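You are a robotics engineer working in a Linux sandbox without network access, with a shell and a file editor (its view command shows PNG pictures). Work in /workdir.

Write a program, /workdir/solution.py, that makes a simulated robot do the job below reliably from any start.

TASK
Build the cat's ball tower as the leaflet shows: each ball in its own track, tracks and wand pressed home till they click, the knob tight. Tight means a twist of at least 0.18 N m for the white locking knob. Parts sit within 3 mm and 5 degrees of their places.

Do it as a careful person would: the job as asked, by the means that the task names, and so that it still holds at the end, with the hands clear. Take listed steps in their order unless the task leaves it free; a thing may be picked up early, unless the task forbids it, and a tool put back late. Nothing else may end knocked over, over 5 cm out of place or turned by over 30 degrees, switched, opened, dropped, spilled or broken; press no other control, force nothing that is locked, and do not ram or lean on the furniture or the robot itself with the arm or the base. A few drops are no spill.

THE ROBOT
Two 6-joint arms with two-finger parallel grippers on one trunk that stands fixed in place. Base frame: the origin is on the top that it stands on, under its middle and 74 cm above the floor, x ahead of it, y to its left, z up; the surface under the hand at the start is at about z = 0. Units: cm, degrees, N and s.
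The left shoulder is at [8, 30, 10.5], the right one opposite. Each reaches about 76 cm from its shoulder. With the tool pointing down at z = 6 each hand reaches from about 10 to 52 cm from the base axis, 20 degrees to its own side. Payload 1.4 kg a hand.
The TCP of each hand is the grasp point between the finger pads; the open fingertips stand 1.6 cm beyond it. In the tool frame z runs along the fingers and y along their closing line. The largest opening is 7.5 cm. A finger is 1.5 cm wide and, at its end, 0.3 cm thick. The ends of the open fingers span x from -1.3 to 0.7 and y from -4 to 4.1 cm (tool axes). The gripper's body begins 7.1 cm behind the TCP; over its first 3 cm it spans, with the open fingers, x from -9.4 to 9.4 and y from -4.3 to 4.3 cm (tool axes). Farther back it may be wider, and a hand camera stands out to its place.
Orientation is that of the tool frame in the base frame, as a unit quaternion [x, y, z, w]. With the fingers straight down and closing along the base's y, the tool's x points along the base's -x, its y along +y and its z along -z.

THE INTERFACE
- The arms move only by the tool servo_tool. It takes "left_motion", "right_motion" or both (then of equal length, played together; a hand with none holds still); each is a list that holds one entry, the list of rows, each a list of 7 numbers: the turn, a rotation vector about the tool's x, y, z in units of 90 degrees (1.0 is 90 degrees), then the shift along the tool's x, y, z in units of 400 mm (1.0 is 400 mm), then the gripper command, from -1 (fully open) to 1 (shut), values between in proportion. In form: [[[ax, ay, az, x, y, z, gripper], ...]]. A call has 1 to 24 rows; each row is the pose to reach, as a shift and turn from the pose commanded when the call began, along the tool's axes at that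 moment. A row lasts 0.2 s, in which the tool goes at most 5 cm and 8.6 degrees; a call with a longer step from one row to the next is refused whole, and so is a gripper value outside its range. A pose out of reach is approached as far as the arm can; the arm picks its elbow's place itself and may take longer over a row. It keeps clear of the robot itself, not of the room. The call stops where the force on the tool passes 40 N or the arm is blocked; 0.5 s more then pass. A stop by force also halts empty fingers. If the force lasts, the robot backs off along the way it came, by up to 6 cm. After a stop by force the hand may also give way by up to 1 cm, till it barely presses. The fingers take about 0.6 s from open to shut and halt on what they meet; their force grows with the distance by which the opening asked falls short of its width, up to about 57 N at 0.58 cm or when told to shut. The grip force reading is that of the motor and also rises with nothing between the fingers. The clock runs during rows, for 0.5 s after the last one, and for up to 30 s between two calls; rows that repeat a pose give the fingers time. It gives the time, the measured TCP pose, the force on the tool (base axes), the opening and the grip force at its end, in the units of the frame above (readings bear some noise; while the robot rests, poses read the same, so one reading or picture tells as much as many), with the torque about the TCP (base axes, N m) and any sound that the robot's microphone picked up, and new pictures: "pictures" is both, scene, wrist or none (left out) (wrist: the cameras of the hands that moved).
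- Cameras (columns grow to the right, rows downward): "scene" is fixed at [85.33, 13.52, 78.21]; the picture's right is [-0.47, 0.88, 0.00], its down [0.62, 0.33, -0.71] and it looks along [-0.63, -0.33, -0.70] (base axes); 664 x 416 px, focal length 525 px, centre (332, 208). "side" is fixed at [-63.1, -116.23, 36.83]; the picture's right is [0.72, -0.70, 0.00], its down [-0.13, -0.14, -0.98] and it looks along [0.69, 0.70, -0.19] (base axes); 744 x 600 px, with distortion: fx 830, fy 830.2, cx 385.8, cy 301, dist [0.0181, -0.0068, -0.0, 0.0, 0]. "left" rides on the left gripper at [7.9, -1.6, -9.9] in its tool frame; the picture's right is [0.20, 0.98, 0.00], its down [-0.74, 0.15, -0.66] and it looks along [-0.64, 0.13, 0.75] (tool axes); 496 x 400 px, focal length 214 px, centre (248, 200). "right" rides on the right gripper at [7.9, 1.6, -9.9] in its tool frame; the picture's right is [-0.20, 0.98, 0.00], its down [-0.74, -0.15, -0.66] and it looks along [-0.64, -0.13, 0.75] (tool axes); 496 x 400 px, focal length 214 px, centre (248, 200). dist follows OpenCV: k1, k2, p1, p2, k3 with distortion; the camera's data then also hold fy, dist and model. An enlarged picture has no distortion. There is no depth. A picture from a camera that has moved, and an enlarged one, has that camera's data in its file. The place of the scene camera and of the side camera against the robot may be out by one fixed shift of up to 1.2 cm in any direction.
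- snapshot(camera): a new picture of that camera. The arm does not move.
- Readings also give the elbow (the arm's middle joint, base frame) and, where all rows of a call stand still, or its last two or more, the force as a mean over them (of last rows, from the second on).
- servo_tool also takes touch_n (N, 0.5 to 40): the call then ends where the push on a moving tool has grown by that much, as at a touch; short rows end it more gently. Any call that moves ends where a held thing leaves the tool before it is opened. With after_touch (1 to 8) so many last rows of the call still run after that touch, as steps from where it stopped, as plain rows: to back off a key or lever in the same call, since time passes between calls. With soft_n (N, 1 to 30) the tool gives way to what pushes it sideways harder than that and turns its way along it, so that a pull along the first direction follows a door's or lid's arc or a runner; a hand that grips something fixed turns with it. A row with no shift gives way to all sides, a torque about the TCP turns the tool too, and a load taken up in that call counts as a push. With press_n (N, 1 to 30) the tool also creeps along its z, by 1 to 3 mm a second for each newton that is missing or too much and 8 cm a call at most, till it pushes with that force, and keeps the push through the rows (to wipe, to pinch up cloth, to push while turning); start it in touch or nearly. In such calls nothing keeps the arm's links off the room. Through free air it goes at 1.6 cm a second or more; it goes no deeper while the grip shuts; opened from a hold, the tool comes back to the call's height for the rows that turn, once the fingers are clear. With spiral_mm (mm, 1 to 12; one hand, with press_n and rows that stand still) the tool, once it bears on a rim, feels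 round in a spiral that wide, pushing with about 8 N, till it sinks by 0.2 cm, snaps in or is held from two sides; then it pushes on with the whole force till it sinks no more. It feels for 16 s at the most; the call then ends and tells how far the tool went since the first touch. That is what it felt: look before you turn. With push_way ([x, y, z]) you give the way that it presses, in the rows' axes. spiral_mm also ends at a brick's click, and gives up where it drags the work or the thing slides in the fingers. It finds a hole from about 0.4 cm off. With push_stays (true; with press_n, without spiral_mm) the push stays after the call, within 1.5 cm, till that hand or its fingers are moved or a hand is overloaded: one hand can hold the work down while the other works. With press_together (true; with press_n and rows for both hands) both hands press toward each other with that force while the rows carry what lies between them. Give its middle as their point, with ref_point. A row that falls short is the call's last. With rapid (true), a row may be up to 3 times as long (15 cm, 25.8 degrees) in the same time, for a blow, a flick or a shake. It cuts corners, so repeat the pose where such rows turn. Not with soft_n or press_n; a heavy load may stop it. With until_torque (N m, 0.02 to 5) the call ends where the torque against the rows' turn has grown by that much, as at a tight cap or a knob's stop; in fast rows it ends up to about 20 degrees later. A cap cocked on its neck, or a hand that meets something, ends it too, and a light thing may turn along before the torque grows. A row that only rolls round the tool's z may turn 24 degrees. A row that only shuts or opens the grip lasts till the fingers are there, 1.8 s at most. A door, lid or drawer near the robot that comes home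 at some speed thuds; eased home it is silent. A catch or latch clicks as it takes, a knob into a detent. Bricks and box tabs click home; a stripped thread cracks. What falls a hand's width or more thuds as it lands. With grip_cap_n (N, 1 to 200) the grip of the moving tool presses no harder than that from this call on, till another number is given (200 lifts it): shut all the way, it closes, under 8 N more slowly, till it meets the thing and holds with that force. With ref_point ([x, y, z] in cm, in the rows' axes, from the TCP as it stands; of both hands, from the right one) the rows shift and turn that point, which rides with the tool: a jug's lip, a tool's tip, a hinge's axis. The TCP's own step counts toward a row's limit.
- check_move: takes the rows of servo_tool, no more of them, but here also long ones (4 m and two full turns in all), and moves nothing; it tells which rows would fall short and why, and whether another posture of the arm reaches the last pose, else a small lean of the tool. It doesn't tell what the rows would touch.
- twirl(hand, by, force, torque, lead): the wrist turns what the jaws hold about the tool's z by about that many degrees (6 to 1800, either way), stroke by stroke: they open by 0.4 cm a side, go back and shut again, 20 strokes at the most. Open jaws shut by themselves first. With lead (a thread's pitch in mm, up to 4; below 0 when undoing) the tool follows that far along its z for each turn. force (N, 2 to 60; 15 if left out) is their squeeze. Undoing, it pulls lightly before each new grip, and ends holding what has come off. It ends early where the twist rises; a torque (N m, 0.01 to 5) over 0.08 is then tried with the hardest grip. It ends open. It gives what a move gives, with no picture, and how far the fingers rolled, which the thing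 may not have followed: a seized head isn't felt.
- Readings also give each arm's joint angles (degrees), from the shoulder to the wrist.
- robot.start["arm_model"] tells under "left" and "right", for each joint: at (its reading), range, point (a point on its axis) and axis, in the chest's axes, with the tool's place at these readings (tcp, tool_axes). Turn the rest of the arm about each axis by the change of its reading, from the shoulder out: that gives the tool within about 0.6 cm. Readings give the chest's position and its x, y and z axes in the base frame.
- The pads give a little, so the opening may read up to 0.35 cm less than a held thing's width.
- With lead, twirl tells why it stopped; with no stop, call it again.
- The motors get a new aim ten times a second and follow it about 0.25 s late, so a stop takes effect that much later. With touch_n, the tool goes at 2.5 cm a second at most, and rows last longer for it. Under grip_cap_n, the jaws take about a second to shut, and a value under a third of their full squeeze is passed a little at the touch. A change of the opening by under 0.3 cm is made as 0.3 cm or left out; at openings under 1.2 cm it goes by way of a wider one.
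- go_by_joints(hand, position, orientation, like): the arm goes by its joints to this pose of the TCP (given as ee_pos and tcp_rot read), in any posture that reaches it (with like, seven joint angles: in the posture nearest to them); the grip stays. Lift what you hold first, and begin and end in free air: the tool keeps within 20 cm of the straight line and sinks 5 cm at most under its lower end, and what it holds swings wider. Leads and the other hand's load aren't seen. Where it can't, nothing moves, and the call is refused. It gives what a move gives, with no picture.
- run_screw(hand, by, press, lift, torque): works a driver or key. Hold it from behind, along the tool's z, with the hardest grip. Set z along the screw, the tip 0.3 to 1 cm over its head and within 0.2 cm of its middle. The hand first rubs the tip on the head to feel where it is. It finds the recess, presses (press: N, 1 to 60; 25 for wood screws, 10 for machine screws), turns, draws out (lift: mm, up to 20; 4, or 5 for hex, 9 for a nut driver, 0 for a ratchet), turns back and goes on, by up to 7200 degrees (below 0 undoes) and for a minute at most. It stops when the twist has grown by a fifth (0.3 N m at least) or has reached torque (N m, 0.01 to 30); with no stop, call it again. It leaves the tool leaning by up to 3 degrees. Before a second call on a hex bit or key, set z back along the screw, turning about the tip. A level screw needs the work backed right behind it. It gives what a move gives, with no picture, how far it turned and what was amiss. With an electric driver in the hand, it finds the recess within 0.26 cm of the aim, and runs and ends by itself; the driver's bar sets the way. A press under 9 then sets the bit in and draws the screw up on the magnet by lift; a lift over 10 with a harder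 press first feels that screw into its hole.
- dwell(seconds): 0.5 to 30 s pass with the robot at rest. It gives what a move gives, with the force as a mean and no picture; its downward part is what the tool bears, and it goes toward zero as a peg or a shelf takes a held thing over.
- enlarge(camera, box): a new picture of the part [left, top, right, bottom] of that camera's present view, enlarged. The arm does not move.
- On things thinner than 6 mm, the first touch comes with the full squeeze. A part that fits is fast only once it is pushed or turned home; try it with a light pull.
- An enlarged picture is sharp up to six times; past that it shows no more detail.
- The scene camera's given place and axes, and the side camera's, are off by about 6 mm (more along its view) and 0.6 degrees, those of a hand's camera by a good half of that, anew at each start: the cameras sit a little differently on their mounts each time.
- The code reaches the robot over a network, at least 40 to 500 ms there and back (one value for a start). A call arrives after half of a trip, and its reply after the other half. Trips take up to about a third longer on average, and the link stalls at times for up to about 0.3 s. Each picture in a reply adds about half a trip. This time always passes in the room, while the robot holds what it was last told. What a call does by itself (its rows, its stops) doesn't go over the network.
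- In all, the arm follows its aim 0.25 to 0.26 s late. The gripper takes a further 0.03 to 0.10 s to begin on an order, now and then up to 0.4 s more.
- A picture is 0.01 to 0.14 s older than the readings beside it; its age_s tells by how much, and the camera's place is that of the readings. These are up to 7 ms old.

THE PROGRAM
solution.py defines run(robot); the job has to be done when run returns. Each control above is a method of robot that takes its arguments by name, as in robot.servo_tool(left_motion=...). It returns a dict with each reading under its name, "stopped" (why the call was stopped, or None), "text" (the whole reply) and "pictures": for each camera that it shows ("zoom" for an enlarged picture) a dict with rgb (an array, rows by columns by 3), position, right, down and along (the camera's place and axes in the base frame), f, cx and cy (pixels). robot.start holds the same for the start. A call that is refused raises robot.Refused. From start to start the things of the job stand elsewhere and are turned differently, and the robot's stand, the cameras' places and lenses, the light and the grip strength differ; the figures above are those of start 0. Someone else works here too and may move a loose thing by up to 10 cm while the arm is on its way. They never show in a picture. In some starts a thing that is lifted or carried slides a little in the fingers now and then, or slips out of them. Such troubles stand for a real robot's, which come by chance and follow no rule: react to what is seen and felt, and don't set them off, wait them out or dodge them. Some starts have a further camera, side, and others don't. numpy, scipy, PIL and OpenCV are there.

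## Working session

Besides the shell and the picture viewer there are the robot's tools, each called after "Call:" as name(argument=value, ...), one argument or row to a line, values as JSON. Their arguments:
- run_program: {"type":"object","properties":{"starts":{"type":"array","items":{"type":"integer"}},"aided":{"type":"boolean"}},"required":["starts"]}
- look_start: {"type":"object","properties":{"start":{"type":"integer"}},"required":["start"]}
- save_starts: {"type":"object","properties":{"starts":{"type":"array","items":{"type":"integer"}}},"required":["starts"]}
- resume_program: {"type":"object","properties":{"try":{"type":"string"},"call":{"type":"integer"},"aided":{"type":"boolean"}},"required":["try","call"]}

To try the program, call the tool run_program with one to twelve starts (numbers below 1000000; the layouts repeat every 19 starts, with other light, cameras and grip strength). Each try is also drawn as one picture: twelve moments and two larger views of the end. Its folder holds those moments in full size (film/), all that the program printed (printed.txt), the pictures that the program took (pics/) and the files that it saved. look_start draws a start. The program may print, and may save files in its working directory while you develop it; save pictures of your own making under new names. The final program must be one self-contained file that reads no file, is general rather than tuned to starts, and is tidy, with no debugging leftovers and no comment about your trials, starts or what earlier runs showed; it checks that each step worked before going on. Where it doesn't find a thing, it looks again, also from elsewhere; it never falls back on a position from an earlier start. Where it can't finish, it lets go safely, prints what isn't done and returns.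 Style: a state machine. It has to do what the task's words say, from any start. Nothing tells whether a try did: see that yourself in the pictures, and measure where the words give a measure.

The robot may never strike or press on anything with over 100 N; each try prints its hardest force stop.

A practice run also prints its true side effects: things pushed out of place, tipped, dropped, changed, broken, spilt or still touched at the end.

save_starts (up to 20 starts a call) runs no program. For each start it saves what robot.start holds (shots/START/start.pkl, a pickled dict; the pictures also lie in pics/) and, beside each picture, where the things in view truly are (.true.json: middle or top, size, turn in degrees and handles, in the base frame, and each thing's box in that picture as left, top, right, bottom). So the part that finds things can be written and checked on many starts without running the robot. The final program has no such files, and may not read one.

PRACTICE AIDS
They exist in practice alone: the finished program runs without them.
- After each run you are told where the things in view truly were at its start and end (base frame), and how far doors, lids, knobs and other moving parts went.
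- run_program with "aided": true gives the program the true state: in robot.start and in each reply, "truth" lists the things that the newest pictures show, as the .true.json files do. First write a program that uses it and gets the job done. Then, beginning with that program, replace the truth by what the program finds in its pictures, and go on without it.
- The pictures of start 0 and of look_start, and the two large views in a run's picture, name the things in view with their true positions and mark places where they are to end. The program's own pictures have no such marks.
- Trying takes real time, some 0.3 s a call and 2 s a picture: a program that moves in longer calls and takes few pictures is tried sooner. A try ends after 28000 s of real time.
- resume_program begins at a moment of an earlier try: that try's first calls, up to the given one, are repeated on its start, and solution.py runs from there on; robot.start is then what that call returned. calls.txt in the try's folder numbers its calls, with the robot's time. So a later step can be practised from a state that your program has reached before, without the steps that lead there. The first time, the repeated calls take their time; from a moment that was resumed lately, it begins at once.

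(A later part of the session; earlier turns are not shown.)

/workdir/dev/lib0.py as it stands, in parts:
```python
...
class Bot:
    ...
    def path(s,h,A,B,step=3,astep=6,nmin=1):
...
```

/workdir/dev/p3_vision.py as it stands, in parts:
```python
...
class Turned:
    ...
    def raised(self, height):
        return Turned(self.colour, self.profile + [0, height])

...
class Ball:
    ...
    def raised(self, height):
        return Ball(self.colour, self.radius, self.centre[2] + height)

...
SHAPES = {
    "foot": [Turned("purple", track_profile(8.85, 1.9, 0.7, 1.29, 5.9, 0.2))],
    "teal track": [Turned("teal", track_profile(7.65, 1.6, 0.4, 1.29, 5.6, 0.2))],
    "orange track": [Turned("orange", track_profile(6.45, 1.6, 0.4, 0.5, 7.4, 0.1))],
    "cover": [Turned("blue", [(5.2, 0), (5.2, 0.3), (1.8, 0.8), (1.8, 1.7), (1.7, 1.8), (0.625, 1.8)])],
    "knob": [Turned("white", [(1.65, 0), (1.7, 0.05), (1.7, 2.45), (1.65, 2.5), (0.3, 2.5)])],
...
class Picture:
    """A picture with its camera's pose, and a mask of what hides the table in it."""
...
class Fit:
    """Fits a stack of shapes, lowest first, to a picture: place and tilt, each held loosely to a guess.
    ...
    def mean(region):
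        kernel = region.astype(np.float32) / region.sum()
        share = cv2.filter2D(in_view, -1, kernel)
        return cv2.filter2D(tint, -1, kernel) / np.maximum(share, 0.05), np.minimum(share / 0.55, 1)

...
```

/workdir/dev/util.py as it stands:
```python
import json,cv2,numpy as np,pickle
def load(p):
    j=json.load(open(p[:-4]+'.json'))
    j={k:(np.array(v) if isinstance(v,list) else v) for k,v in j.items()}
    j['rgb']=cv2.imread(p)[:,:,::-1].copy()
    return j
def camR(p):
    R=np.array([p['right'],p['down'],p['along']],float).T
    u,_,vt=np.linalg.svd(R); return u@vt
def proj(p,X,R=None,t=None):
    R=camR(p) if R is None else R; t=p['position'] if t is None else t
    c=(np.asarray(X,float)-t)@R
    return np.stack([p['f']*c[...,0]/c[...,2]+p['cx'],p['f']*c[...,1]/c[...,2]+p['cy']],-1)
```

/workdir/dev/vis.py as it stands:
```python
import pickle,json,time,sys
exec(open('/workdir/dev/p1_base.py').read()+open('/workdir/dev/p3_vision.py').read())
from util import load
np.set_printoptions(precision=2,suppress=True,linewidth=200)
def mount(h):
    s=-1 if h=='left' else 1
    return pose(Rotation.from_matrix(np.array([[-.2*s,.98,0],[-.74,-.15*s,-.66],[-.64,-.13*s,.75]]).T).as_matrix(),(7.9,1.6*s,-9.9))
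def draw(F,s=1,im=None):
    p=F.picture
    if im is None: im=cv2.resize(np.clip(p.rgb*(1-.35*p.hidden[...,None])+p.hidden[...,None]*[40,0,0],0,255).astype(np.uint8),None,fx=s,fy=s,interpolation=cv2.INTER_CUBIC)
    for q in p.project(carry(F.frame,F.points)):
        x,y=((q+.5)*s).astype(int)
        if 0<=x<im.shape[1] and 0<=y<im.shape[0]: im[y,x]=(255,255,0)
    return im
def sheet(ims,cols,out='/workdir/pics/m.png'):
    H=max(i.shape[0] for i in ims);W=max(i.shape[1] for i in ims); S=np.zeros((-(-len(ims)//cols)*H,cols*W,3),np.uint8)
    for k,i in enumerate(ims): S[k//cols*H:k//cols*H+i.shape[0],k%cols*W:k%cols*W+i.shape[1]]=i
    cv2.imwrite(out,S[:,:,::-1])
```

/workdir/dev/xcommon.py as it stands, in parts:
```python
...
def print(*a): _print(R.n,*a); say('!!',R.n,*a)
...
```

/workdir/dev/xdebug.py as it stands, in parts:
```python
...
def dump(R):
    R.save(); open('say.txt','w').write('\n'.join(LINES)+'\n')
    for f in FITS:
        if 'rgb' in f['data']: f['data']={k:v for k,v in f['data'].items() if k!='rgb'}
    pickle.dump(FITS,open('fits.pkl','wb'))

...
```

```bash
cd /workdir/dev; sed -n 421,900p p5_job.py
```

```text
        arm.go(shifted(arm.frame, 2.5 * UP), 0.7)
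        self.check_hold()
        self.twist = self.sweep(arm, self.lean)[1] if name == "knob" else 0.0
        return "carry_over"

    def take(self, place):
        """Shuts the fingers on the part, which stands between them at that place."""
        arm, part = self.arm, PARTS[self.name]
        goal = self.hold_pose(arm, self.name, place, self.lean, self.twist)
        if np.linalg.norm(goal[:3, 3] - arm.frame[:3, 3]) > 0.15:
            arm.settle(goal, 0.5, 0.15)
        self.held = inverse(arm.frame) @ pose(None, place)
        self.held[1, 3] -= carry(self.held, part.height * UP)[1]
        arm.grip(0.0, 6, grip_cap_n=part.squeeze)
        self.check_hold()

    def carry_over(self):
        arm = self.arm
        self.make_room(arm)
        self.travel(arm, arm.leaned(self.over_seat(self.top("foot") + 2.0 - PARTS[self.name].level)))
        if np.hypot(*self.inspect()[:2]) > 2.5:
            raise Trouble(f"the {self.name} is not yet over its seat", "carry_over")
        return "align"

    def align(self):
        entry, self.aim = self.entry_height(self.name), np.zeros(3)
        for lift in (1.0, 0.45, 0.35, 0.35):
            self.arm.settle(self.over_seat(entry + lift), 0.5, 0.12)
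            if np.hypot(*self.inspect()[:2]) < (0.3 if self.name in CHANNELS else 0.18) and lift < 1:
                break
        return "lay_ball" if self.name in CHANNELS else "insert"

    # -- states: putting it in

    def lower(self, lift, pace):
        self.arm.go(self.over_seat(lift), pace, touching=True)
        self.check_hold()

    def retry(self, reason):
        """Lifts the part off the tower again."""
        self.arm.settle(self.over_seat(self.entry_height(self.name) + 0.8), 0.4, 0.3)
        return Trouble(reason, "align")

    def lay_ball(self):
        self.lower(0.4, 0.5)
        return "release"

    def insert(self):
        """Sets the part down lightly till it drops into its seat. Each miss rules out the spot where it was tried."""
        part, entry = PARTS[self.name], self.entry_height(self.name)
        spots = np.mgrid[-0.4:0.41:0.04, -0.4:0.41:0.04, 0:1].reshape(3, -1).T
        chance = np.exp(-0.5 * (spots ** 2).sum(1) / 0.15 ** 2)
        self.arm.heard.clear()
        for _ in range(20):
            self.lower(entry - part.drop - 0.35, 0.15)
            offset = self.inspect()
            if offset[2] < entry - part.drop and np.hypot(*offset[:2]) < 0.5:
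                self.aim = np.clip(offset, -0.2, 0.2) * [1, 1, 0]
                return part.state
            if offset[2] < entry + 0.12:
                chance *= 1 - 0.8 * np.exp(-0.5 * ((spots - offset)[:, :2] ** 2).sum(1) / 0.09 ** 2)
            self.aim = spots[chance.argmax()]
            self.arm.settle(self.over_seat(entry + 0.3), 0.3, 0.1)
        raise self.retry(f"the {self.name} does not find its seat")

    def press_home(self):
        self.lower(-0.1, 0.15)
        if not self.arm.heard:
            self.arm.bear_down(PARTS[self.name].push + 10)
        if not any("snap" in sound or "click" in sound for sound in self.arm.heard):
            raise self.retry(f"the {self.name} did not click")
        return "release"

    def lay_cover(self):
        self.lower(-0.15, 0.25)
        if self.inspect()[2] > 0.3:
            raise self.retry("the cover does not lie on the track")
        self.arm.relax()
        return "release"

    def start_knob(self):
        self.torques = []
        self.stroke()
        offset = self.inspect()
        if offset[2] > 0.84 or np.hypot(*offset[:2]) > 0.3:
            raise self.retry("the knob has not taken the thread")
        return "regrip_knob"

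    def stroke(self):
        """Turns the knob clockwise as far as the hand can, or till it is tight. Gives the twist that it has stood.

        The twist is the torque over that of free turning. The more there is, the harder the hand holds the tower down.
        """
        arm, twists = self.arm, [0.0, 0.0]
        frames = arm.orbit(carry(arm.frame, self.held[:3, 3]), self.sweep(arm, self.lean)[0] - self.twist, 3.5 * DEG)
        while frames and min(twists[-2:]) < 1.7 * TIGHT:
            count = 1 if twists[-1] > TIGHT / 2 else 3
            arm.follow(frames[:count], touching=True, force=4 + 25 * np.clip(twists[-1] - 0.05, 0, 0.4))
            del frames[:count]
            self.torques.append(arm.moment[2])
            twists.append(arm.moment[2] - np.median(self.torques))
        arm.relax()
        return min(twists[-2:])

    def regrip_knob(self):
        arm = self.arm
        height = carry(arm.frame, self.held[:3, 3])[2]
        arm.grip(PARTS["knob"].width + 1.5)
        self.held = None
        self.lean = next((lean for lean in np.radians(range(16, 41, 2)) if np.ptp(self.sweep(arm, lean)) > 95 * DEG), self.lean)
        self.twist = self.sweep(arm, self.lean)[1]
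        place = np.r_[self.places["foot"][:2], height]
        arm.go(self.hold_pose(arm, "knob", place, self.lean, self.twist), 3.0)
        frame, support = self.compare(pose(None, place))
        if support < 0.25 or np.linalg.norm(frame[:2, 3] - self.places["foot"][:2]) > 0.4:
            raise Trouble("the knob is not on its stud", "let_go")
        self.take(frame[:3, 3])
        return "screw_knob"

    def screw_knob(self):
        twist = self.stroke()
        if twist >= 1.7 * TIGHT:
            print(f"The knob is tight, with over {twist:.2f} N m.")
            return "release"
        if len(self.torques) > 400:
            raise Trouble("the knob does not get tight", "give_up")
        return "regrip_knob"

    def release(self):
        arm = self.arm
        self.origin = carry(arm.frame, self.held[:3, 3])
        arm.grip(PARTS[self.name].width + (0.8 if self.name in CHANNELS else 1.5))
        self.held = None
        arm.rise(self.approach_height(self.name) + 1)
        return "verify"

    def verify(self):
        arm, name = self.arm, self.name
        seat = self.seat(arm, name)
        if name in CHANNELS:
            foot = self.places["foot"]
            picture = self.look(arm, cage(self.shapes("foot")[-1:], pose(None, foot), 1.0))
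            score, place = search(picture, SHAPES[name][0], seat[2], [(middle - 9, middle + 9) for middle in foot[:2]])[0]
            right = score > 0.35 and abs(np.linalg.norm(place[:2] - foot[:2]) - CHANNELS[name]) < 1.2
        else:
            frame, support = self.compare(pose(None, seat))
            right = (support > 0.25 and np.linalg.norm(frame[:3, 3] - self.seat(arm, name)) < 0.4
                     and angle_between(frame[:3, 2], UP) < 4 * DEG)
        if not right:
            self.hints[name] = [self.origin]
            raise Trouble(f"the {name} is not in its place", "search")
        self.built.append(name)
        return "choose"

    # -- states: ending

    def let_go(self):
        """Sets down what the hand still holds, and goes clear."""
        arm, name = self.arm, self.name
        if self.held is not None:
            self.hints[name] = [carry(arm.frame, self.held[:3, 3])]
            if self.holding():
                self.travel(arm, arm.leaned(self.upright_at(self.origin + 3 * UP)))
                arm.go(self.upright_at(self.origin - 0.5 * UP), 0.3, touch_n=6)
                self.hints[name] = [self.origin]
            arm.grip(min(PARTS[name].width + 1.5, WIDE_OPEN))
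            self.held = None
        arm.rise(4.0)
        return "choose"

    def finish(self):
        for arm in self.arms.values():
            self.park(arm)
        print("The ball tower is built.")
        return "done"

    def give_up(self):
        print("Not done:", ", ".join(name for name in PARTS if name not in self.built))
        self.let_go()
        for arm in self.arms.values():
            self.park(arm)
        return "done"


def run(robot):
    Job(robot).run()
```

```bash
cd /workdir/dev; cat xlog.py xdebug.py xcommon.py refit.py; cat ../mont.py; cat ../runs/020_start4/say.txt | head -120
```

```text
import pickle
np.set_printoptions(precision=2,suppress=True,linewidth=200)
class Spy:
    def __init__(s,robot):
        s.r=robot; s.first=s.start=robot.start; s.Refused=robot.Refused; s.log=[]; s.n=0; s.tag=''; s.state=dict(robot.start); s.truth={}
        s.take(robot.start)
    def take(s,r):
        for t in r.get('truth',[]): s.truth[t['name']]=t
    def __getattr__(s,name):
        def call(**k):
            r=getattr(s.r,name)(**k); s.n+=1; s.take(r)
            s.state.update(r)
            s.log.append(dict(n=s.n,name=name,tag=s.tag,args=k,rep={a:b for a,b in r.items() if a!='pictures'},state={a:b for a,b in s.state.items() if a not in('pictures','text','truth','arm_model')}))
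            return r
        return call
    def save(s): pickle.dump(s.log,open('log.pkl','wb'))
def extra(r):
    return ' | '.join(l for l in r['text'].split('\n') if not l.startswith(('left_','right_','clock','chest','right joints','left joints')))

_Fit=Fit; SPY=[None]; FITS=[]
class Fit(_Fit):
    def __init__(s,picture,shapes,guess,spread,riders=()):
        _Fit.__init__(s,picture,shapes,guess,spread,riders)
        R=SPY[0]; p=picture
        im=np.clip(p.rgb*(1-.3*p.hidden[...,None])+p.hidden[...,None]*[30,0,0],0,255).astype(np.uint8)
        for q in p.project(carry(s.frame,s.points)):
            x,y=(q+.5).astype(int)
            if 0<=x<im.shape[1] and 0<=y<im.shape[0]: im[y,x]=(255,255,0)
        t=f'{R.n} {shapes[0].colour}{len(shapes)} sup {s.support:.2f} col {s.colour:.2f} seen {s.seen:.2f} sd {s.doubt:.2f} {s.tilt_doubt/DEG:.2f}'
        cv2.putText(im,t,(3,14),0,.45,(255,255,0)); cv2.imwrite(f'fit{len(FITS):03d}.jpg',im[:,:,::-1])
        FITS.append(dict(n=R.n,text=t,frame=s.frame,guess=guess,spread=spread,change=s.change,data=p.data,camera=p.camera,tool=getattr(p,'tool',None),hidden=np.packbits(p.hidden>0),shapes=[(x.colour,x.bottom) for x in shapes],riders=[(x.colour,x.bottom) for x in riders]))
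        say(f'  fit{len(FITS)-1}',t,s.place,'axis',np.degrees(s.axis[:2]),'chg',s.change[:3])
_pi=Picture.__init__
def _pinit(s,d): _pi(s,d); s.data={k:v for k,v in d.items()}
Picture.__init__=_pinit
LINES=[]
def say(*a): LINES.append(' '.join(str(x) for x in a))
def dump(R):
    R.save(); open('say.txt','w').write('\n'.join(LINES)+'\n')
    for f in FITS:
        if 'rgb' in f['data']: f['data']={k:v for k,v in f['data'].items() if k!='rgb'}
    pickle.dump(FITS,open('fits.pkl','wb'))

CHECK={}
def checkpoint(J,R,state):
    def flat(o,skip): return {k:v for k,v in vars(o).items() if k not in skip}
    CHECK[R.n]=pickle.dumps(dict(state=state,job=flat(J,('robot','arms','arm')),hand=J.arm.hand,truth=R.truth,arms={h:flat(a,('robot','link','lens')) for h,a in J.arms.items()},
        start={**{k:v for k,v in R.first.items() if k!='pictures'},'pictures':{h:{**R.first['pictures'][h],'rgb':None} for h in HANDS}}))
    pickle.dump(CHECK,open('check.pkl','wb'))
def restore(R):
    import base64
    c=pickle.loads(base64.b64decode(RESUME)); now=R.start
    for h in HANDS: c['start']['pictures'][h]['rgb']=np.zeros((400,496,3),np.uint8)
    R.start=R.first=c['start']; J=Job(R); vars(J).update(c['job']); J.arm=J.arms[c['hand']]; R.truth=c['truth']; R.n=RESUME_N
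    for h in HANDS: vars(J.arms[h]).update(c['arms'][h])
    return J,c['state']

def T(n):
    l=[t for k,t in R.truth.items() if n in k and ('tray' not in k)]
    return l[0] if l else dict(centre=[0,0,0],tilt=0,yaw=0)
def tr(*ns): return [(n,T(n)['centre'],T(n).get('tilt'),T(n).get('yaw')) for n in ns]
def show(tag,r,*ns):
    a=J.arm; P=a.frame@J.held if J.held is not None else a.frame
    say(R.n,tag,P[:3,3]-(J.seat(a,J.name) if 'foot' in J.places and J.name else 0),np.degrees(P[:2,2]),'F',a.force,'M',a.moment,'gap',a.gap,extra(r),tr(*ns))
_send=Arm.send
def send(s,*a,**k):
    r=_send(s,*a,**k)
    if extra(r).strip() or 'press_n' in k or R.tag in('screw_knob','start_knob','press_home'): show('   call '+str({x:y for x,y in k.items() if x!='push_way'}),r,*([J.name.split()[0]] if J.name else []),'foot')
    return r
Arm.send=send
_insp=Job.inspect
def insp(s):
    o=_insp(s); say('   offset',o,'aim',s.aim[:2],tr(s.name.split()[0],'foot')); return o
Job.inspect=insp
_print=print
def print(*a): _print(R.n,*a); say('!!',R.n,*a)
def loop(s,until=None):
    while s!='done' and s!=until:
        say(R.n,'STATE',s,J.name,J.arm.hand,'%.0f %.0f'%(J.lean/DEG,J.twist/DEG),'t',R.state['clock']); R.tag=s; checkpoint(J,R,s)
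        s=J.step(s)
def run(robot):
    global R,J
    R=Spy(robot); SPY[0]=R
    try:
        J,s=restore(R) if RESUME else (Job(R),'survey')
        main(s)
    finally: dump(R)
def main(s): loop(s)
from vis import *
import glob,os
def refit(run,idx,shapes=None,spread=None,off=(0,0,0)):
    f=pickle.load(open(f'../runs/{run}/fits.pkl','rb'))[idx]
    for fn in sorted(glob.glob(f'../runs/{run}/pics/*.png')):
        j=json.load(open(fn[:-4]+'.json'))
        if np.allclose(j['position'],f['data']['position'],atol=.02) and abs(j['f']-f['data']['f'])<.1 and abs(j['cx']-f['data']['cx'])<.1: found=fn
    p=Picture(load(found)); p.camera=f['camera']; p.hidden=np.unpackbits(f['hidden'])[:p.hidden.size].reshape(p.hidden.shape).astype(np.float32)
    p.tool=f['tool']
    def mk(l):
        out=[]
        for k,(c,b) in enumerate(l):
            x=[s for v in SHAPES.values() for s in v if s.colour==c]
            x=x[sum(cc==c for cc,_ in l[:k])]; out.append(x.raised(b-x.bottom))
        return out
    return Fit(p,shapes or mk(f['shapes']),shifted(f['guess'],np.array(off,float)),spread or f['spread'],mk(f.get('riders',[])))
if __name__=='__main__':
    ims=[]
    for i in map(int,sys.argv[2:]):
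        t=time.time(); F=refit(sys.argv[1],i); ims.append(draw(F)); print(i,'sup %.2f col %.2f sd %.2f %.2f'%(F.support,F.colour,F.doubt,F.tilt_doubt/DEG),F.place,np.degrees(F.axis[:2]),F.change[:3],'%.1fs'%(time.time()-t))
    sheet(ims,3)
import sys,cv2,numpy as np
# usage: mont.py out cols scale files...
out=sys.argv[1]; cols=int(sys.argv[2]); sc=float(sys.argv[3]); fs=sys.argv[4:]
ims=[cv2.imread(f) for f in fs]
ims=[cv2.resize(m,None,fx=sc,fy=sc,interpolation=cv2.INTER_CUBIC if sc>1 else cv2.INTER_AREA) for m in ims]
H=max(m.shape[0] for m in ims);W=max(m.shape[1] for m in ims)
rows=(len(ims)+cols-1)//cols
o=np.zeros((rows*H,cols*W,3),np.uint8)
for i,(m,f) in enumerate(zip(ims,fs)):
    r,c=divmod(i,cols); o[r*H:r*H+m.shape[0],c*W:c*W+m.shape[1]]=m
    cv2.putText(o,f.split('/')[-1][:-4],(c*W+3,r*H+14),0,0.5,(0,255,255),1)
cv2.imwrite(out,o)
0 STATE survey None right 0 0 t 0.0
  fit0 11 purple1 sup 0.51 col 0.96 seen 0.89 sd 0.07 0.25 [31.36 -6.03  0.31] axis [-3.27  0.1 ] chg [-0.24  0.12  0.31]
  fit1 11 purple1 sup 0.58 col 0.93 seen 0.56 sd 0.11 0.30 [29.82 -5.55  1.4 ] axis [0.25 2.35] chg [-0.79  1.58  1.4 ]
  fit2 11 teal1 sup 0.55 col 0.99 seen 0.91 sd 0.02 0.21 [23.03 20.77  0.52] axis [2.76 0.51] chg [ 0.58 -0.43  0.12]
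  fit3 11 teal1 sup 0.52 col 0.99 seen 0.91 sd 0.01 0.25 [23.47 20.14  0.75] axis [2.02 1.53] chg [ 1.02 -0.21  0.35]
  fit4 11 teal1 sup 0.51 col 0.99 seen 0.76 sd 0.02 0.22 [24.13 19.75  1.08] axis [1.35 2.18] chg [0.83 0.25 0.68]
  fit5 11 orange1 sup 0.15 col 0.58 seen 0.54 sd 0.29 0.81 [ 8.67 66.78  0.32] axis [-1.42  0.05] chg [ 0.67  1.03 -0.08]
  fit6 11 blue1 sup 0.64 col 0.90 seen 0.67 sd 0.19 0.89 [36.97 29.01  0.17] axis [-0.21 -1.12] chg [ 0.66  0.16 -0.23]
  fit7 11 blue1 sup 0.71 col 0.97 seen 0.89 sd 0.10 0.71 [38.   29.05  0.02] axis [0.22 0.27] chg [ 0.53  0.21 -0.38]
  fit8 11 blue1 sup 0.77 col 0.97 seen 1.00 sd 0.08 0.67 [38.6  29.14  0.38] axis [-0.75 -0.08] chg [ 0.55 -0.28 -0.02]
  fit9 11 blue1 sup 0.74 col 0.95 seen 1.00 sd 0.07 0.52 [39.1  29.69  0.61] axis [-1.05 -0.97] chg [0.48 0.27 0.21]
  fit10 11 red3 sup 0.44 col 0.06 seen 0.83 sd 0.43 0.30 [ 35.14 -20.26   1.07] axis [0.03 0.01] chg [ 0.21 -2.26  0.37]
  fit11 23 purple1 sup 0.53 col 0.93 seen 0.81 sd 0.04 0.29 [30.72 -4.6   1.34] axis [-3.1  -2.62] chg [-0.88 -0.42  1.34]
  fit12 23 purple1 sup 0.51 col 0.94 seen 0.62 sd 0.04 0.33 [29.27 -5.87 -0.47] axis [-0.36 -1.04] chg [ 0.62  0.28 -0.47]
  fit13 23 purple1 sup 0.51 col 0.96 seen 0.56 sd 0.05 0.29 [29.13 -5.23  0.1 ] axis [ 1.23 -0.66] chg [-0.51  0.92  0.1 ]
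  fit14 23 teal1 sup 0.73 col 0.98 seen 0.21 sd 0.63 1.34 [22.74 20.6   0.43] axis [2.31 1.92] chg [-1.41  1.95  0.03]
  fit15 23 teal1 sup 0.63 col 0.98 seen 0.34 sd 0.44 0.57 [23.46 21.26 -0.02] axis [2.38 1.1 ] chg [ 0.16  2.61 -0.42]
  fit16 23 orange1 sup 0.53 col 0.94 seen 0.67 sd 0.05 0.28 [ 32.57 -28.83   0.71] axis [0.23 1.37] chg [ 0.21 -0.7   0.31]
  fit17 23 orange1 sup 0.54 col 0.91 seen 0.89 sd 0.03 0.25 [ 32.79 -28.88   0.79] axis [-0.07  0.15] chg [ 0.43 -0.03  0.39]
  fit18 23 orange1 sup 0.57 col 0.95 seen 0.97 sd 0.03 0.24 [ 32.94 -28.88   0.89] axis [-0.13  0.51] chg [ 0.58 -0.03  0.49]
  fit19 23 orange1 sup 0.57 col 0.98 seen 0.94 sd 0.03 0.17 [ 33.03 -29.16   0.63] axis [-0.07  0.82] chg [ 0.67 -0.31  0.23]
  fit20 23 orange1 sup 0.47 col 0.96 seen 0.24 sd 0.13 0.82 [ 33.06 -29.02   0.81] axis [-0.43 -1.21] chg [-0.03  1.26  0.41]
  fit21 23 yellow1 sup 0.98 col 0.89 seen 0.57 sd 0.09 0.30 [ 18.71 -32.39   0.42] axis [0. 0.] chg [ 0.01 -0.    0.02]
  fit22 23 yellow1 sup 0.97 col 0.85 seen 0.80 sd 0.03 0.30 [ 18.97 -32.22   0.44] axis [0. 0.] chg [ 0.28 -0.02  0.04]
  fit23 23 yellow1 sup 0.96 col 0.96 seen 0.60 sd 0.04 0.30 [ 19.09 -32.38   0.4 ] axis [0. 0.] chg [ 0.01  0.01 -0.  ]
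  fit24 23 pink1 sup 0.90 col 0.69 seen 1.00 sd 0.07 0.30 [ 18.06 -40.15   0.46] axis [0. 0.] chg [0.34 0.02 0.06]
  fit25 23 pink1 sup 0.92 col 0.77 seen 1.00 sd 0.05 0.30 [ 18.17 -40.35   0.56] axis [0. 0.] chg [0.25 0.01 0.16]
  fit26 23 pink1 sup 0.89 col 0.83 seen 1.00 sd 0.04 0.30 [ 18.36 -40.45   0.57] axis [0. 0.] chg [0.25 0.11 0.17]
  fit27 23 green1 sup 0.75 col 0.93 seen 1.00 sd 0.07 0.30 [ 19.64 -24.41   0.05] axis [-0. -0.] chg [-0.03  0.   -0.35]
  fit28 23 green1 sup 0.86 col 0.96 seen 1.00 sd 0.03 0.30 [ 19.63 -24.44   0.  ] axis [-0. -0.] chg [-0.04 -0.02 -0.4 ]
  fit29 23 green1 sup 0.81 col 0.97 seen 0.65 sd 0.04 0.30 [ 19.83 -24.21   0.32] axis [-0.  0.] chg [-0.03  0.01 -0.08]
  fit30 23 red3 sup 0.70 col 0.88 seen 0.72 sd 0.18 0.28 [ 35.87 -42.64   0.71] axis [-0.03 -0.08] chg [ 0.41 -0.5   0.01]
  fit31 23 red3 sup 0.73 col 0.83 seen 1.00 sd 0.17 0.28 [ 36.81 -43.05   0.44] axis [0.08 0.04] chg [ 0.14 -0.12 -0.26]
  fit32 23 red3 sup 0.75 col 0.87 seen 1.00 sd 0.16 0.28 [ 37.13 -43.03   0.54] axis [0.13 0.05] chg [-0.07  0.04 -0.16]
23 STATE search None right 0 0 t 46.7
  fit33 26 white1 sup 0.67 col 0.80 seen 1.00 sd 0.02 0.23 [ 27.14 -41.23   0.58] axis [0.07 0.07] chg [-0.12  0.09  0.18]
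26 STATE choose None right 0 0 t 53.5
26 STATE approach yellow ball right 0 -50 t 53.5
  fit34 28 yellow1 sup 0.84 col 0.97 seen 1.00 sd 0.02 0.30 [ 18.89 -32.39   0.5 ] axis [-0. -0.] chg [-0.14  0.05  0.1 ]
  fit35 30 yellow1 sup 0.79 col 0.96 seen 1.00 sd 0.02 0.30 [ 18.9  -32.34   0.54] axis [-0. -0.] chg [-0.13  0.1   0.14]
  fit36 32 yellow1 sup 0.83 col 0.92 seen 1.00 sd 0.02 0.30 [ 18.87 -32.43   0.41] axis [-0.  0.] chg [0.03 0.16 0.01]
32 STATE grasp yellow ball right 0 -50 t 65.3
35 STATE carry_over yellow ball right 0 0 t 72.7
  fit37 38 yellow1 sup 0.82 col 0.95 seen 0.60 sd 0.02 0.10 [ 24.51 -10.56   7.88] axis [-0.24 -0.46] chg [ 0.21  0.04 -0.1 ]
  fit38 38 purple1 sup 0.39 col 0.97 seen 0.55 sd 0.01 0.14 [29.11 -4.81 -0.69] axis [-0.38  0.25] chg [ 0.24  0.9  -0.55]
   offset [ 0.03 -0.78  7.84] aim [0. 0.] [('yellow', [25.6, -11.0, 10.1], 2, 11.0), ('foot', [30.5, -5.6, 3.0], 0, 89.0)]
38 STATE align yellow ball right 0 0 t 81.1
  fit39 41 yellow1 sup 0.81 col 0.92 seen 0.57 sd 0.02 0.10 [ 23.84 -10.45   2.93] axis [ 0.1  -0.05] chg [-0.12 -0.01  0.22]
  fit40 41 purple1 sup 0.39 col 0.95 seen 0.53 sd 0.01 0.09 [28.82 -5.43  0.12] axis [ 1.42 -1.22] chg [ 0.26 -0.05  0.21]
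   offset [-0.45  0.04  2.1 ] aim [0. 0.] [('yellow', [25.6, -10.3, 4.3], 2, 12.0), ('foot', [30.5, -5.6, 3.0], 0, 89.0)]
  fit41 45 yellow1 sup 0.76 col 0.93 seen 0.57 sd 0.02 0.10 [ 24.33 -10.47   2.11] axis [ 0.42 -0.19] chg [ 0.06  0.07 -0.21]
  fit42 45 purple1 sup 0.30 col 0.92 seen 0.52 sd 0.01 0.23 [29.24 -5.34  0.18] axis [-2.67 -3.09] chg [0.31 0.14 0.13]
!! 45 align: the foot is not where it was
45 STATE search yellow ball right 0 0 t 92.4
  fit43 51 purple1 sup 0.60 col 0.97 seen 0.95 sd 0.01 0.07 [29.93 -6.5   0.27] axis [1.17 1.46] chg [0.33 0.66 0.27]
51 STATE carry_over yellow ball right 0 0 t 110.5
  fit44 56 yellow1 sup 0.85 col 0.95 seen 0.60 sd 0.02 0.10 [ 24.94 -10.63   7.6 ] axis [ 0.59 -0.63] chg [ 0.1   0.02 -0.28]
  fit45 56 purple1 sup 0.50 col 0.96 seen 0.52 sd 0.01 0.10 [28.63 -5.74  0.28] axis [0.26 0.42] chg [-1.32  0.47  0.28]
   offset [0.92 0.03 6.6 ] aim [0. 0.] [('yellow', [26.6, -10.6, 9.3], 0, 9.0), ('foot', [30.5, -5.6, 3.0], 0, 89.0)]
56 STATE align yellow ball right 0 0 t 128.4
  fit46 60 yellow1 sup 0.78 col 0.92 seen 0.57 sd 0.02 0.10 [ 23.88 -10.68   3.27] axis [ 0.24 -0.14] chg [-0.1  -0.03  0.27]
  fit47 60 purple1 sup 0.34 col 0.96 seen 0.53 sd 0.01 0.11 [28.87 -5.3  -0.05] axis [-0.17 -1.2 ] chg [ 0.13  0.31 -0.18]
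   offset [-0.36 -0.3   2.69] aim [0. 0.] [('yellow', [25.7, -10.6, 4.9], 1, 11.0), ('foot', [30.5, -5.6, 3.0], 0, 89.0)]
  fit48 62 yellow1 sup 0.77 col 0.90 seen 0.57 sd 0.02 0.10 [ 24.14 -10.45   2.26] axis [ 0.41 -0.36] chg [-0.03 -0.01 -0.02]
  fit49 62 purple1 sup 0.30 col 0.93 seen 0.52 sd 0.01 0.21 [29.31 -5.29 -0.05] axis [-2.46 -2.48] chg [ 0.47  0.17 -0.  ]
!! 62 align: the foot is not where it was
62 STATE search yellow ball right 0 0 t 138.1
  fit50 68 purple1 sup 0.61 col 0.97 seen 0.94 sd 0.01 0.07 [29.92 -6.27 -0.  ] axis [0.48 0.37] chg [ 0.32  0.9  -0.  ]
68 STATE carry_over yellow ball right 0 0 t 156.1
  fit51 73 yellow1 sup 0.85 col 0.94 seen 0.57 sd 0.02 0.10 [ 25.13 -10.8    7.8 ] axis [ 0.35 -0.82] chg [ 0.1   0.06 -0.21]
  fit52 73 purple1 sup 0.51 col 0.96 seen 0.52 sd 0.01 0.10 [28.67 -5.76  0.14] axis [0.29 0.88] chg [-1.29  0.44  0.14]
   offset [ 1.06 -0.18  6.91] aim [0. 0.] [('yellow', [26.8, -10.8, 9.6], 1, 9.0), ('foot', [30.5, -5.6, 3.0], 0, 89.0)]
73 STATE align yellow ball right 0 0 t 174.0
  fit53 77 yellow1 sup 0.78 col 0.92 seen 0.57 sd 0.02 0.10 [ 23.88 -10.61   3.12] axis [ 0.59 -0.3 ] chg [-0.08 -0.06  0.2 ]
  fit54 77 purple1 sup 0.35 col 0.96 seen 0.53 sd 0.01 0.11 [28.86 -5.36 -0.07] axis [-0.21 -1.  ] chg [ 0.16  0.26 -0.15]
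   offset [-0.34 -0.19  2.55] aim [0. 0.] [('yellow', [25.7, -10.5, 4.7], 1, 11.0), ('foot', [30.5, -5.6, 3.0], 0, 89.0)]
  fit55 80 yellow1 sup 0.81 col 0.91 seen 0.57 sd 0.02 0.10 [ 24.17 -10.5    2.32] axis [ 0.24 -0.23] chg [-0.03 -0.01 -0.  ]
  fit56 80 purple1 sup 0.30 col 0.94 seen 0.52 sd 0.01 0.19 [29.13 -5.34 -0.14] axis [-1.03 -1.63] chg [ 0.3   0.14 -0.08]
   offset [-0.2  -0.04  1.76] aim [0. 0.] [('yellow', [25.9, -10.3, 3.9], 1, 11.0), ('foot', [30.5, -5.6, 3.0], 0, 89.0)]
80 STATE lay_ball yellow ball right 0 0 t 185.1
81 STATE release yellow ball right 0 0 t 187.7
83 STATE verify yellow ball right 0 0 t 191.8
84 STATE choose yellow ball right 0 0 t 191.8
86 STATE approach teal track left 4 0 t 200.5
  fit57 88 teal1 sup 0.64 col 0.99 seen 0.98 sd 0.00 0.07 [24.62 20.35  0.73] axis [ 0.23 -0.41] chg [0.48 0.42 0.33]
  fit58 90 teal1 sup 0.66 col 0.99 seen 0.87 sd 0.00 0.07 [24.53 20.45  0.56] axis [ 0.12 -0.15] chg [-0.53  0.38  0.16]
  fit59 92 teal1 sup 0.64 col 0.98 seen 0.82 sd 0.00 0.07 [24.39 20.3   0.51] axis [ 0.09 -0.14] chg [-1.51  0.15  0.11]
92 STATE grasp teal track left 4 0 t 212.2
97 STATE carry_over teal track left 4 0 t 221.7
  fit60 99 teal1 sup 0.60 col 0.91 seen 0.74 sd 0.00 0.07 [29.03 -5.7   8.1 ] axis [-0.59  0.27] chg [ 0.04 -0.05  0.06]
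  fit61 99 purple1 sup 0.59 col 1.00 seen 0.01 sd 0.03 0.25 [29.63 -6.17 -0.14] axis [ 0. -0.] chg [ 0.61 -0.67 -0.  ]
   offset [-0.6   0.47  3.34] aim [0. 0.] [('teal', [29.8, -5.1, 11.0], 1, -124.0), ('foot', [30.5, -5.5, 3.0], 0, 89.0)]
99 STATE align teal track left 4 0 t 227.5
  fit62 103 teal1 sup 0.59 col 0.90 seen 0.74 sd 0.00 0.07 [29.59 -6.19  6.71] axis [0.12 0.03] chg [-0.02  0.06  0.01]
  fit63 103 purple1 sup 0.47 col 1.00 seen 0.04 sd 0.02 0.25 [29.69 -6.11 -0.1 ] axis [ 0.02 -0.01] chg [0.06 0.07 0.04]
   offset [-0.1  -0.08  1.91] aim [0. 0.] [('teal', [30.3, -5.7, 9.6], 1, -123.0), ('foot', [30.5, -5.5, 3.0], 0, 89.0)]
  fit64 107 teal1 sup 0.59 col 0.90 seen 0.74 sd 0.00 0.08 [29.65 -5.92  6.11] axis [ 0.31 -0.23] chg [ 0.02  0.01 -0.01]
  fit65 107 purple1 sup 0.46 col 1.00 seen 0.04 sd 0.02 0.25 [29.73 -6.09 -0.06] axis [ 0.02 -0.  ] chg [0.04 0.02 0.04]
   offset [-0.08  0.16  1.27] aim [0. 0.] [('teal', [30.4, -5.5, 9.0], 1, -123.0), ('foot', [30.5, -5.6, 3.0], 0, 89.0)]
  fit66 110 teal1 sup 0.60 col 0.90 seen 0.74 sd 0.00 0.07 [29.65 -6.08  6.17] axis [0.12 0.04] chg [-0.02 -0.03 -0.  ]
  fit67 110 purple1 sup 0.49 col 0.99 seen 0.04 sd 0.02 0.25 [29.66 -6.19 -0.03] axis [ 0.02 -0.02] chg [-0.07 -0.1   0.03]
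   offset [-0.02  0.11  1.3 ] aim [0. 0.] [('teal', [30.4, -5.5, 9.1], 1, -123.0), ('foot', [30.5, -5.6, 3.0], 0, 89.0)]
110 STATE insert teal track left 4 0 t 242.5
  fit68 112 teal1 sup 0.60 col 0.91 seen 0.74 sd 0.00 0.07 [29.77 -6.16  5.  ] axis [ 0.08 -0.25] chg [ 0.02 -0.01 -0.03]
  fit69 112 purple1 sup 0.48 col 0.99 seen 0.06 sd 0.02 0.25 [29.74 -6.18 -0.01] axis [ 0.02 -0.01] chg [0.08 0.   0.02]
   offset [0.03 0.02 0.11] aim [0. 0.] [('teal', [30.5, -5.6, 7.9], 1, -123.0), ('foot', [30.5, -5.6, 3.0], 0, 89.0)]
112 STATE press_home teal track left 4 0 t 246.0
113    call {} [0.06 0.02 0.06] [-0.23  0.17] F [  7.8 -10.9   5.4] M [0.06 0.12 0.04] gap 4.07  [('teal', [30.5, -5.6, 7.9], 1, -123.0), ('foot', [30.5, -5.6, 3.0], 0, 89.0)]
114    call {} [ 0.07  0.07 -0.03] [-0.12  0.11] F [-0.8  0.9  0. ] M [-0.03  0.04  0.03] gap 4.07  [('teal', [30.5, -5.6, 7.9], 1, -123.0), ('foot', [30.5, -5.6, 3.0], 0, 89.0)]
115    call {} [ 0.07  0.06 -0.08] [-0.12  0.11] F [ 3.5 -6.7  7.4] M [0.02 0.19 0.03] gap 4.07  [('teal', [30.5, -5.6, 7.9], 1, -123.0), ('foot', [30.5, -5.6, 3.0], 0, 89.0)]
116    call {} [ 0.01  0.02 -0.14] [0.14 0.11] F [ 2.7 -5.2  8.9] M [-0.05  0.32  0.03] gap 4.07  [('teal', [30.5, -5.6, 7.8], 0, -123.0), ('foot', [30.5, -5.6, 3.0], 0, 89.0)]
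117    call {} [-0.03  0.03 -0.21] [0.23 0.05] F [-0.5  3.1  8.7] M [0.   0.41 0.01] gap 4.07  [('teal', [30.5, -5.6, 7.8], 0, -123.0), ('foot', [30.5, -5.6, 3.0], 0, 89.0)]
118    call {} [-0.01  0.06 -0.26] [0.24 0.31] F [ 3.1 -5.  14.2] M [0.12 0.34 0.04] gap 4.07  [('teal', [30.5, -5.6, 7.8], 0, -123.0), ('foot', [30.5, -5.6, 3.0], 0, 89.0)]
119    call {} [-0.13 -0.03 -0.31] [0.08 0.26] F [ 3.2 -5.8 17.6] M [0.15 0.32 0.06] gap 4.07  [('teal', [30.5, -5.5, 7.8], 0, -123.0), ('foot', [30.5, -5.6, 3.0], 0, 89.0)]
120    call {} [-0.05  0.04 -0.38] [0.08 0.27] F [ 0.1  0.2 18.2] M [0.15 0.29 0.04] gap 4.07  [('teal', [30.5, -5.5, 7.8], 0, -123.0), ('foot', [30.5, -5.6, 3.0], 0, 89.0)]
121    call {} [-0.05  0.05 -0.45] [0.13 0.11] F [-1.1  0.7 20.8] M [0.07 0.23 0.01] gap 4.07  [('teal', [30.5, -5.5, 7.8], 0, -123.0), ('foot', [30.5, -5.6, 3.0], 0, 89.0)]
122    call {} [-0.05  0.08 -0.61] [0.23 0.05] F [-0.5 -0.6 23.8] M [-0.09  0.47  0.05] gap 4.07 heard: snap [('teal', [30.5, -5.5, 7.7], 0, -123.0), ('foot', [30.5, -5.6, 3.0], 0, 89.0)]
123    call {} [ 0.09  0.08 -0.18] [0.15 0.63] F [-6.   5.1 -3.3] M [0.06 0.03 0.02] gap 4.07  [('teal', [30.5, -5.5, 7.7], 0, -123.0), ('foot', [30.5, -5.5, 3.0], 0, 89.0)]
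123 STATE release teal track left 4 0 t 265.9
125 STATE verify teal track left 4 0 t 270.4
```

View /workdir/start0/pics/000_scene.png

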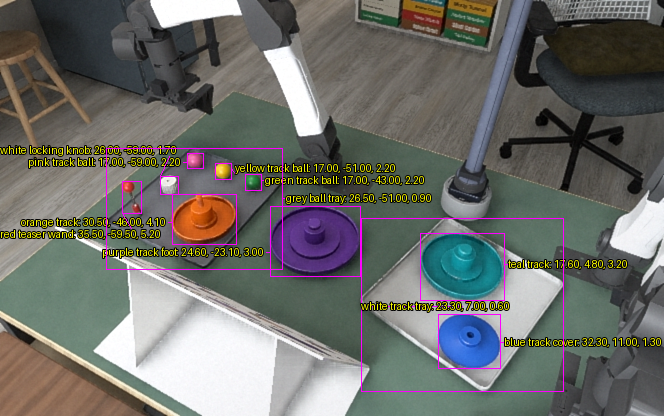

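```bash
cd /workdir; python mont.py /tmp/m.png 2 1.6 runs/020_start4/fit038.jpg runs/020_start4/fit040.jpg runs/020_start4/fit042.jpg runs/020_start4/fit043.jpg; cat dev/vis.py
```

```text
import pickle,json,time,sys
exec(open('/workdir/dev/p1_base.py').read()+open('/workdir/dev/p3_vision.py').read())
from util import load
np.set_printoptions(precision=2,suppress=True,linewidth=200)
def mount(h):
    s=-1 if h=='left' else 1
    return pose(Rotation.from_matrix(np.array([[-.2*s,.98,0],[-.74,-.15*s,-.66],[-.64,-.13*s,.75]]).T).as_matrix(),(7.9,1.6*s,-9.9))
def draw(F,s=1,im=None):
    p=F.picture
    if im is None: im=cv2.resize(np.clip(p.rgb*(1-.35*p.hidden[...,None])+p.hidden[...,None]*[40,0,0],0,255).astype(np.uint8),None,fx=s,fy=s,interpolation=cv2.INTER_CUBIC)
    for q in p.project(carry(F.frame,F.points)):
        x,y=((q+.5)*s).astype(int)
        if 0<=x<im.shape[1] and 0<=y<im.shape[0]: im[y,x]=(255,255,0)
    return im
def sheet(ims,cols,out='/workdir/pics/m.png'):
    H=max(i.shape[0] for i in ims);W=max(i.shape[1] for i in ims); S=np.zeros((-(-len(ims)//cols)*H,cols*W,3),np.uint8)
    for k,i in enumerate(ims): S[k//cols*H:k//cols*H+i.shape[0],k%cols*W:k%cols*W+i.shape[1]]=i
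    cv2.imwrite(out,S[:,:,::-1])
```

View /tmp/m.png

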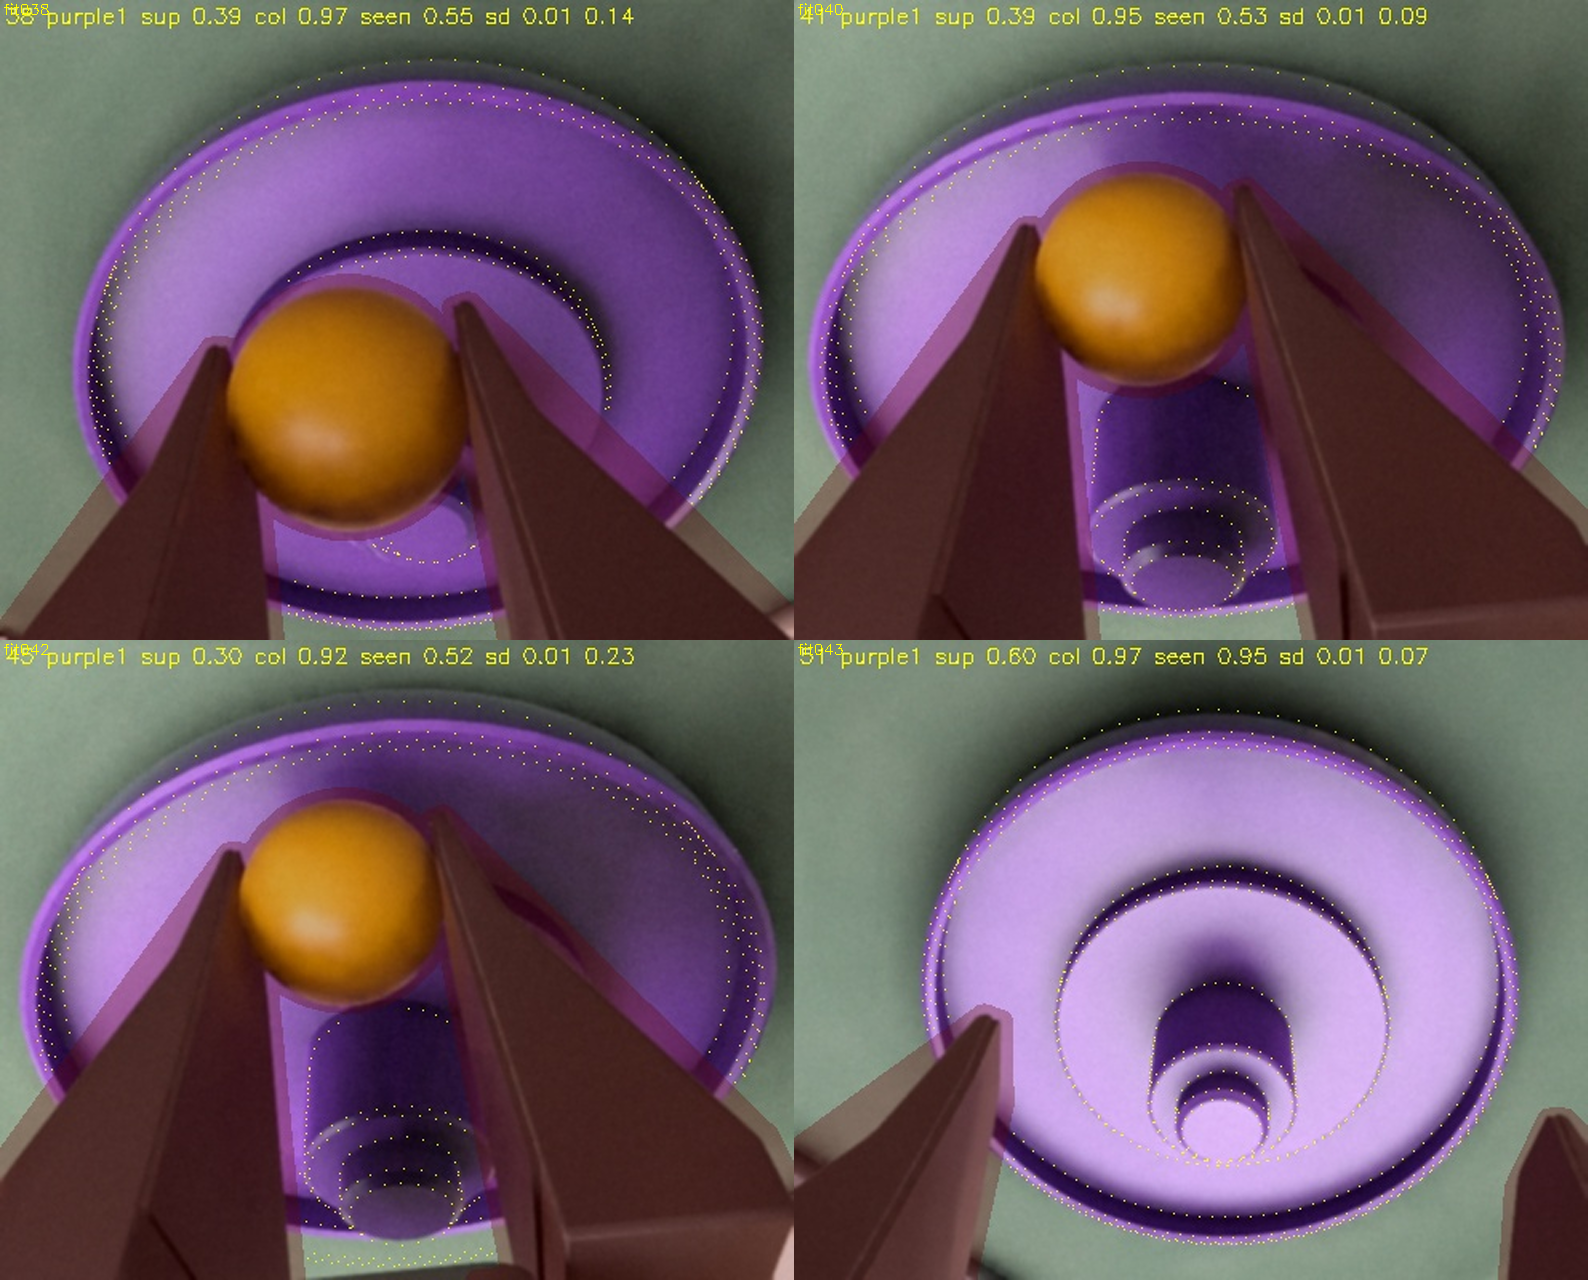

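```bash
cd /workdir/dev; cat util.py | head -30; ls ../runs | tail -12; cat > reg.py <<'EOF'
# regression over logged fits: python reg.py out.pkl [large|small|all] runs...
from vis import *
import glob,os
from multiprocessing import Pool
def index(run):
    fs=pickle.load(open(f'../runs/{run}/fits.pkl','rb')); js=[(fn,json.load(open(fn[:-4]+'.json'))) for fn in sorted(glob.glob(f'../runs/{run}/pics/*.png'))]
    out=[]
    for i,f in enumerate(fs):
        m=[fn for fn,j in js if np.allclose(j['position'],f['data']['position'],atol=.02) and abs(j['f']-f['data']['f'])<.1 and abs(j['cx']-f['data']['cx'])<.1]
        if m:
            m.sort(key=lambda fn:abs(int(os.path.basename(fn).split('_')[0])-f['n'])); out.append((run,i,m[0],f))
    return out
def mk(l):
    out=[]
    for k,(c,b) in enumerate(l):
        x=[s for v in SHAPES.values() for s in v if s.colour==c]
        x=x[sum(cc==c for cc,_ in l[:k])]; out.append(x.raised(b-x.bottom))
    return out
def fit(item):
    run,i,fn,f=item
    p=Picture(load(fn)); p.camera=f['camera']; p.hidden=np.unpackbits(f['hidden'])[:p.hidden.size].reshape(p.hidden.shape).astype(np.float32); p.tool=f['tool']
    return Fit(p,mk(f['shapes']),f['guess'],f['spread'],mk(f.get('riders',[])))
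def one(item):
    t=time.time(); F=fit(item); f=item[3]
    return dict(run=item[0],i=item[1],text=f['text'],old=f['frame'],new=F.frame,sup=F.support,col=F.colour,doubt=F.doubt,t=time.time()-t,osup=float(f['text'].split()[3]))
if __name__=='__main__':
    cv2.setNumThreads(1)
    items=[x for r in sys.argv[3:] for x in index(r)]
    big=lambda f:f['shapes'][0][0] in('purple','teal','orange','blue')
    items=[x for x in items if sys.argv[2]=='all' or big(x[3])==(sys.argv[2]=='large')]
    res=Pool(2).map(one,items,4); pickle.dump(res,open(sys.argv[1],'wb'))
    print(len(res),'mean t %.2f'%np.mean([r['t'] for r in res]),'sup %.3f -> %.3f'%(np.mean([r['osup'] for r in res]),np.mean([r['sup'] for r in res])))
    for r in res:
        d=r['new'][:3,3]-r['old'][:3,3]
        if abs(r['sup']-r['osup'])>.04 or np.linalg.norm(d)>.15: print(r['run'],r['i'],r['text'][:32],'-> %.2f %.2f'%(r['sup'],r['col']),d,np.degrees(r['old'][:2,2]),np.degrees(r['new'][:2,2]))
EOF
ls ../runs/020_start4/pics | head -8; export OMP_NUM_THREADS=1; time python reg.py /tmp/r0.pkl large 020_start4
```

```text
import json,cv2,numpy as np,pickle
def load(p):
    j=json.load(open(p[:-4]+'.json'))
    j={k:(np.array(v) if isinstance(v,list) else v) for k,v in j.items()}
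    j['rgb']=cv2.imread(p)[:,:,::-1].copy()
    return j
def camR(p):
    R=np.array([p['right'],p['down'],p['along']],float).T
    u,_,vt=np.linalg.svd(R); return u@vt
def proj(p,X,R=None,t=None):
    R=camR(p) if R is None else R; t=p['position'] if t is None else t
    c=(np.asarray(X,float)-t)@R
    return np.stack([p['f']*c[...,0]/c[...,2]+p['cx'],p['f']*c[...,1]/c[...,2]+p['cy']],-1)
013_start9
014_start9
015_start9
016_start9
017_start9
018_start9
019_start0
019_start10
019_start4
020_start1
020_start3
020_start4
000_left.json
000_left.png
000_right.json
000_right.png
000_scene.json
000_scene.png
000_side.json
000_side.png
121 mean t 0.11 sup 0.574 -> 0.573
real	0m7.583s
user	0m13.370s
sys	0m0.658s
```

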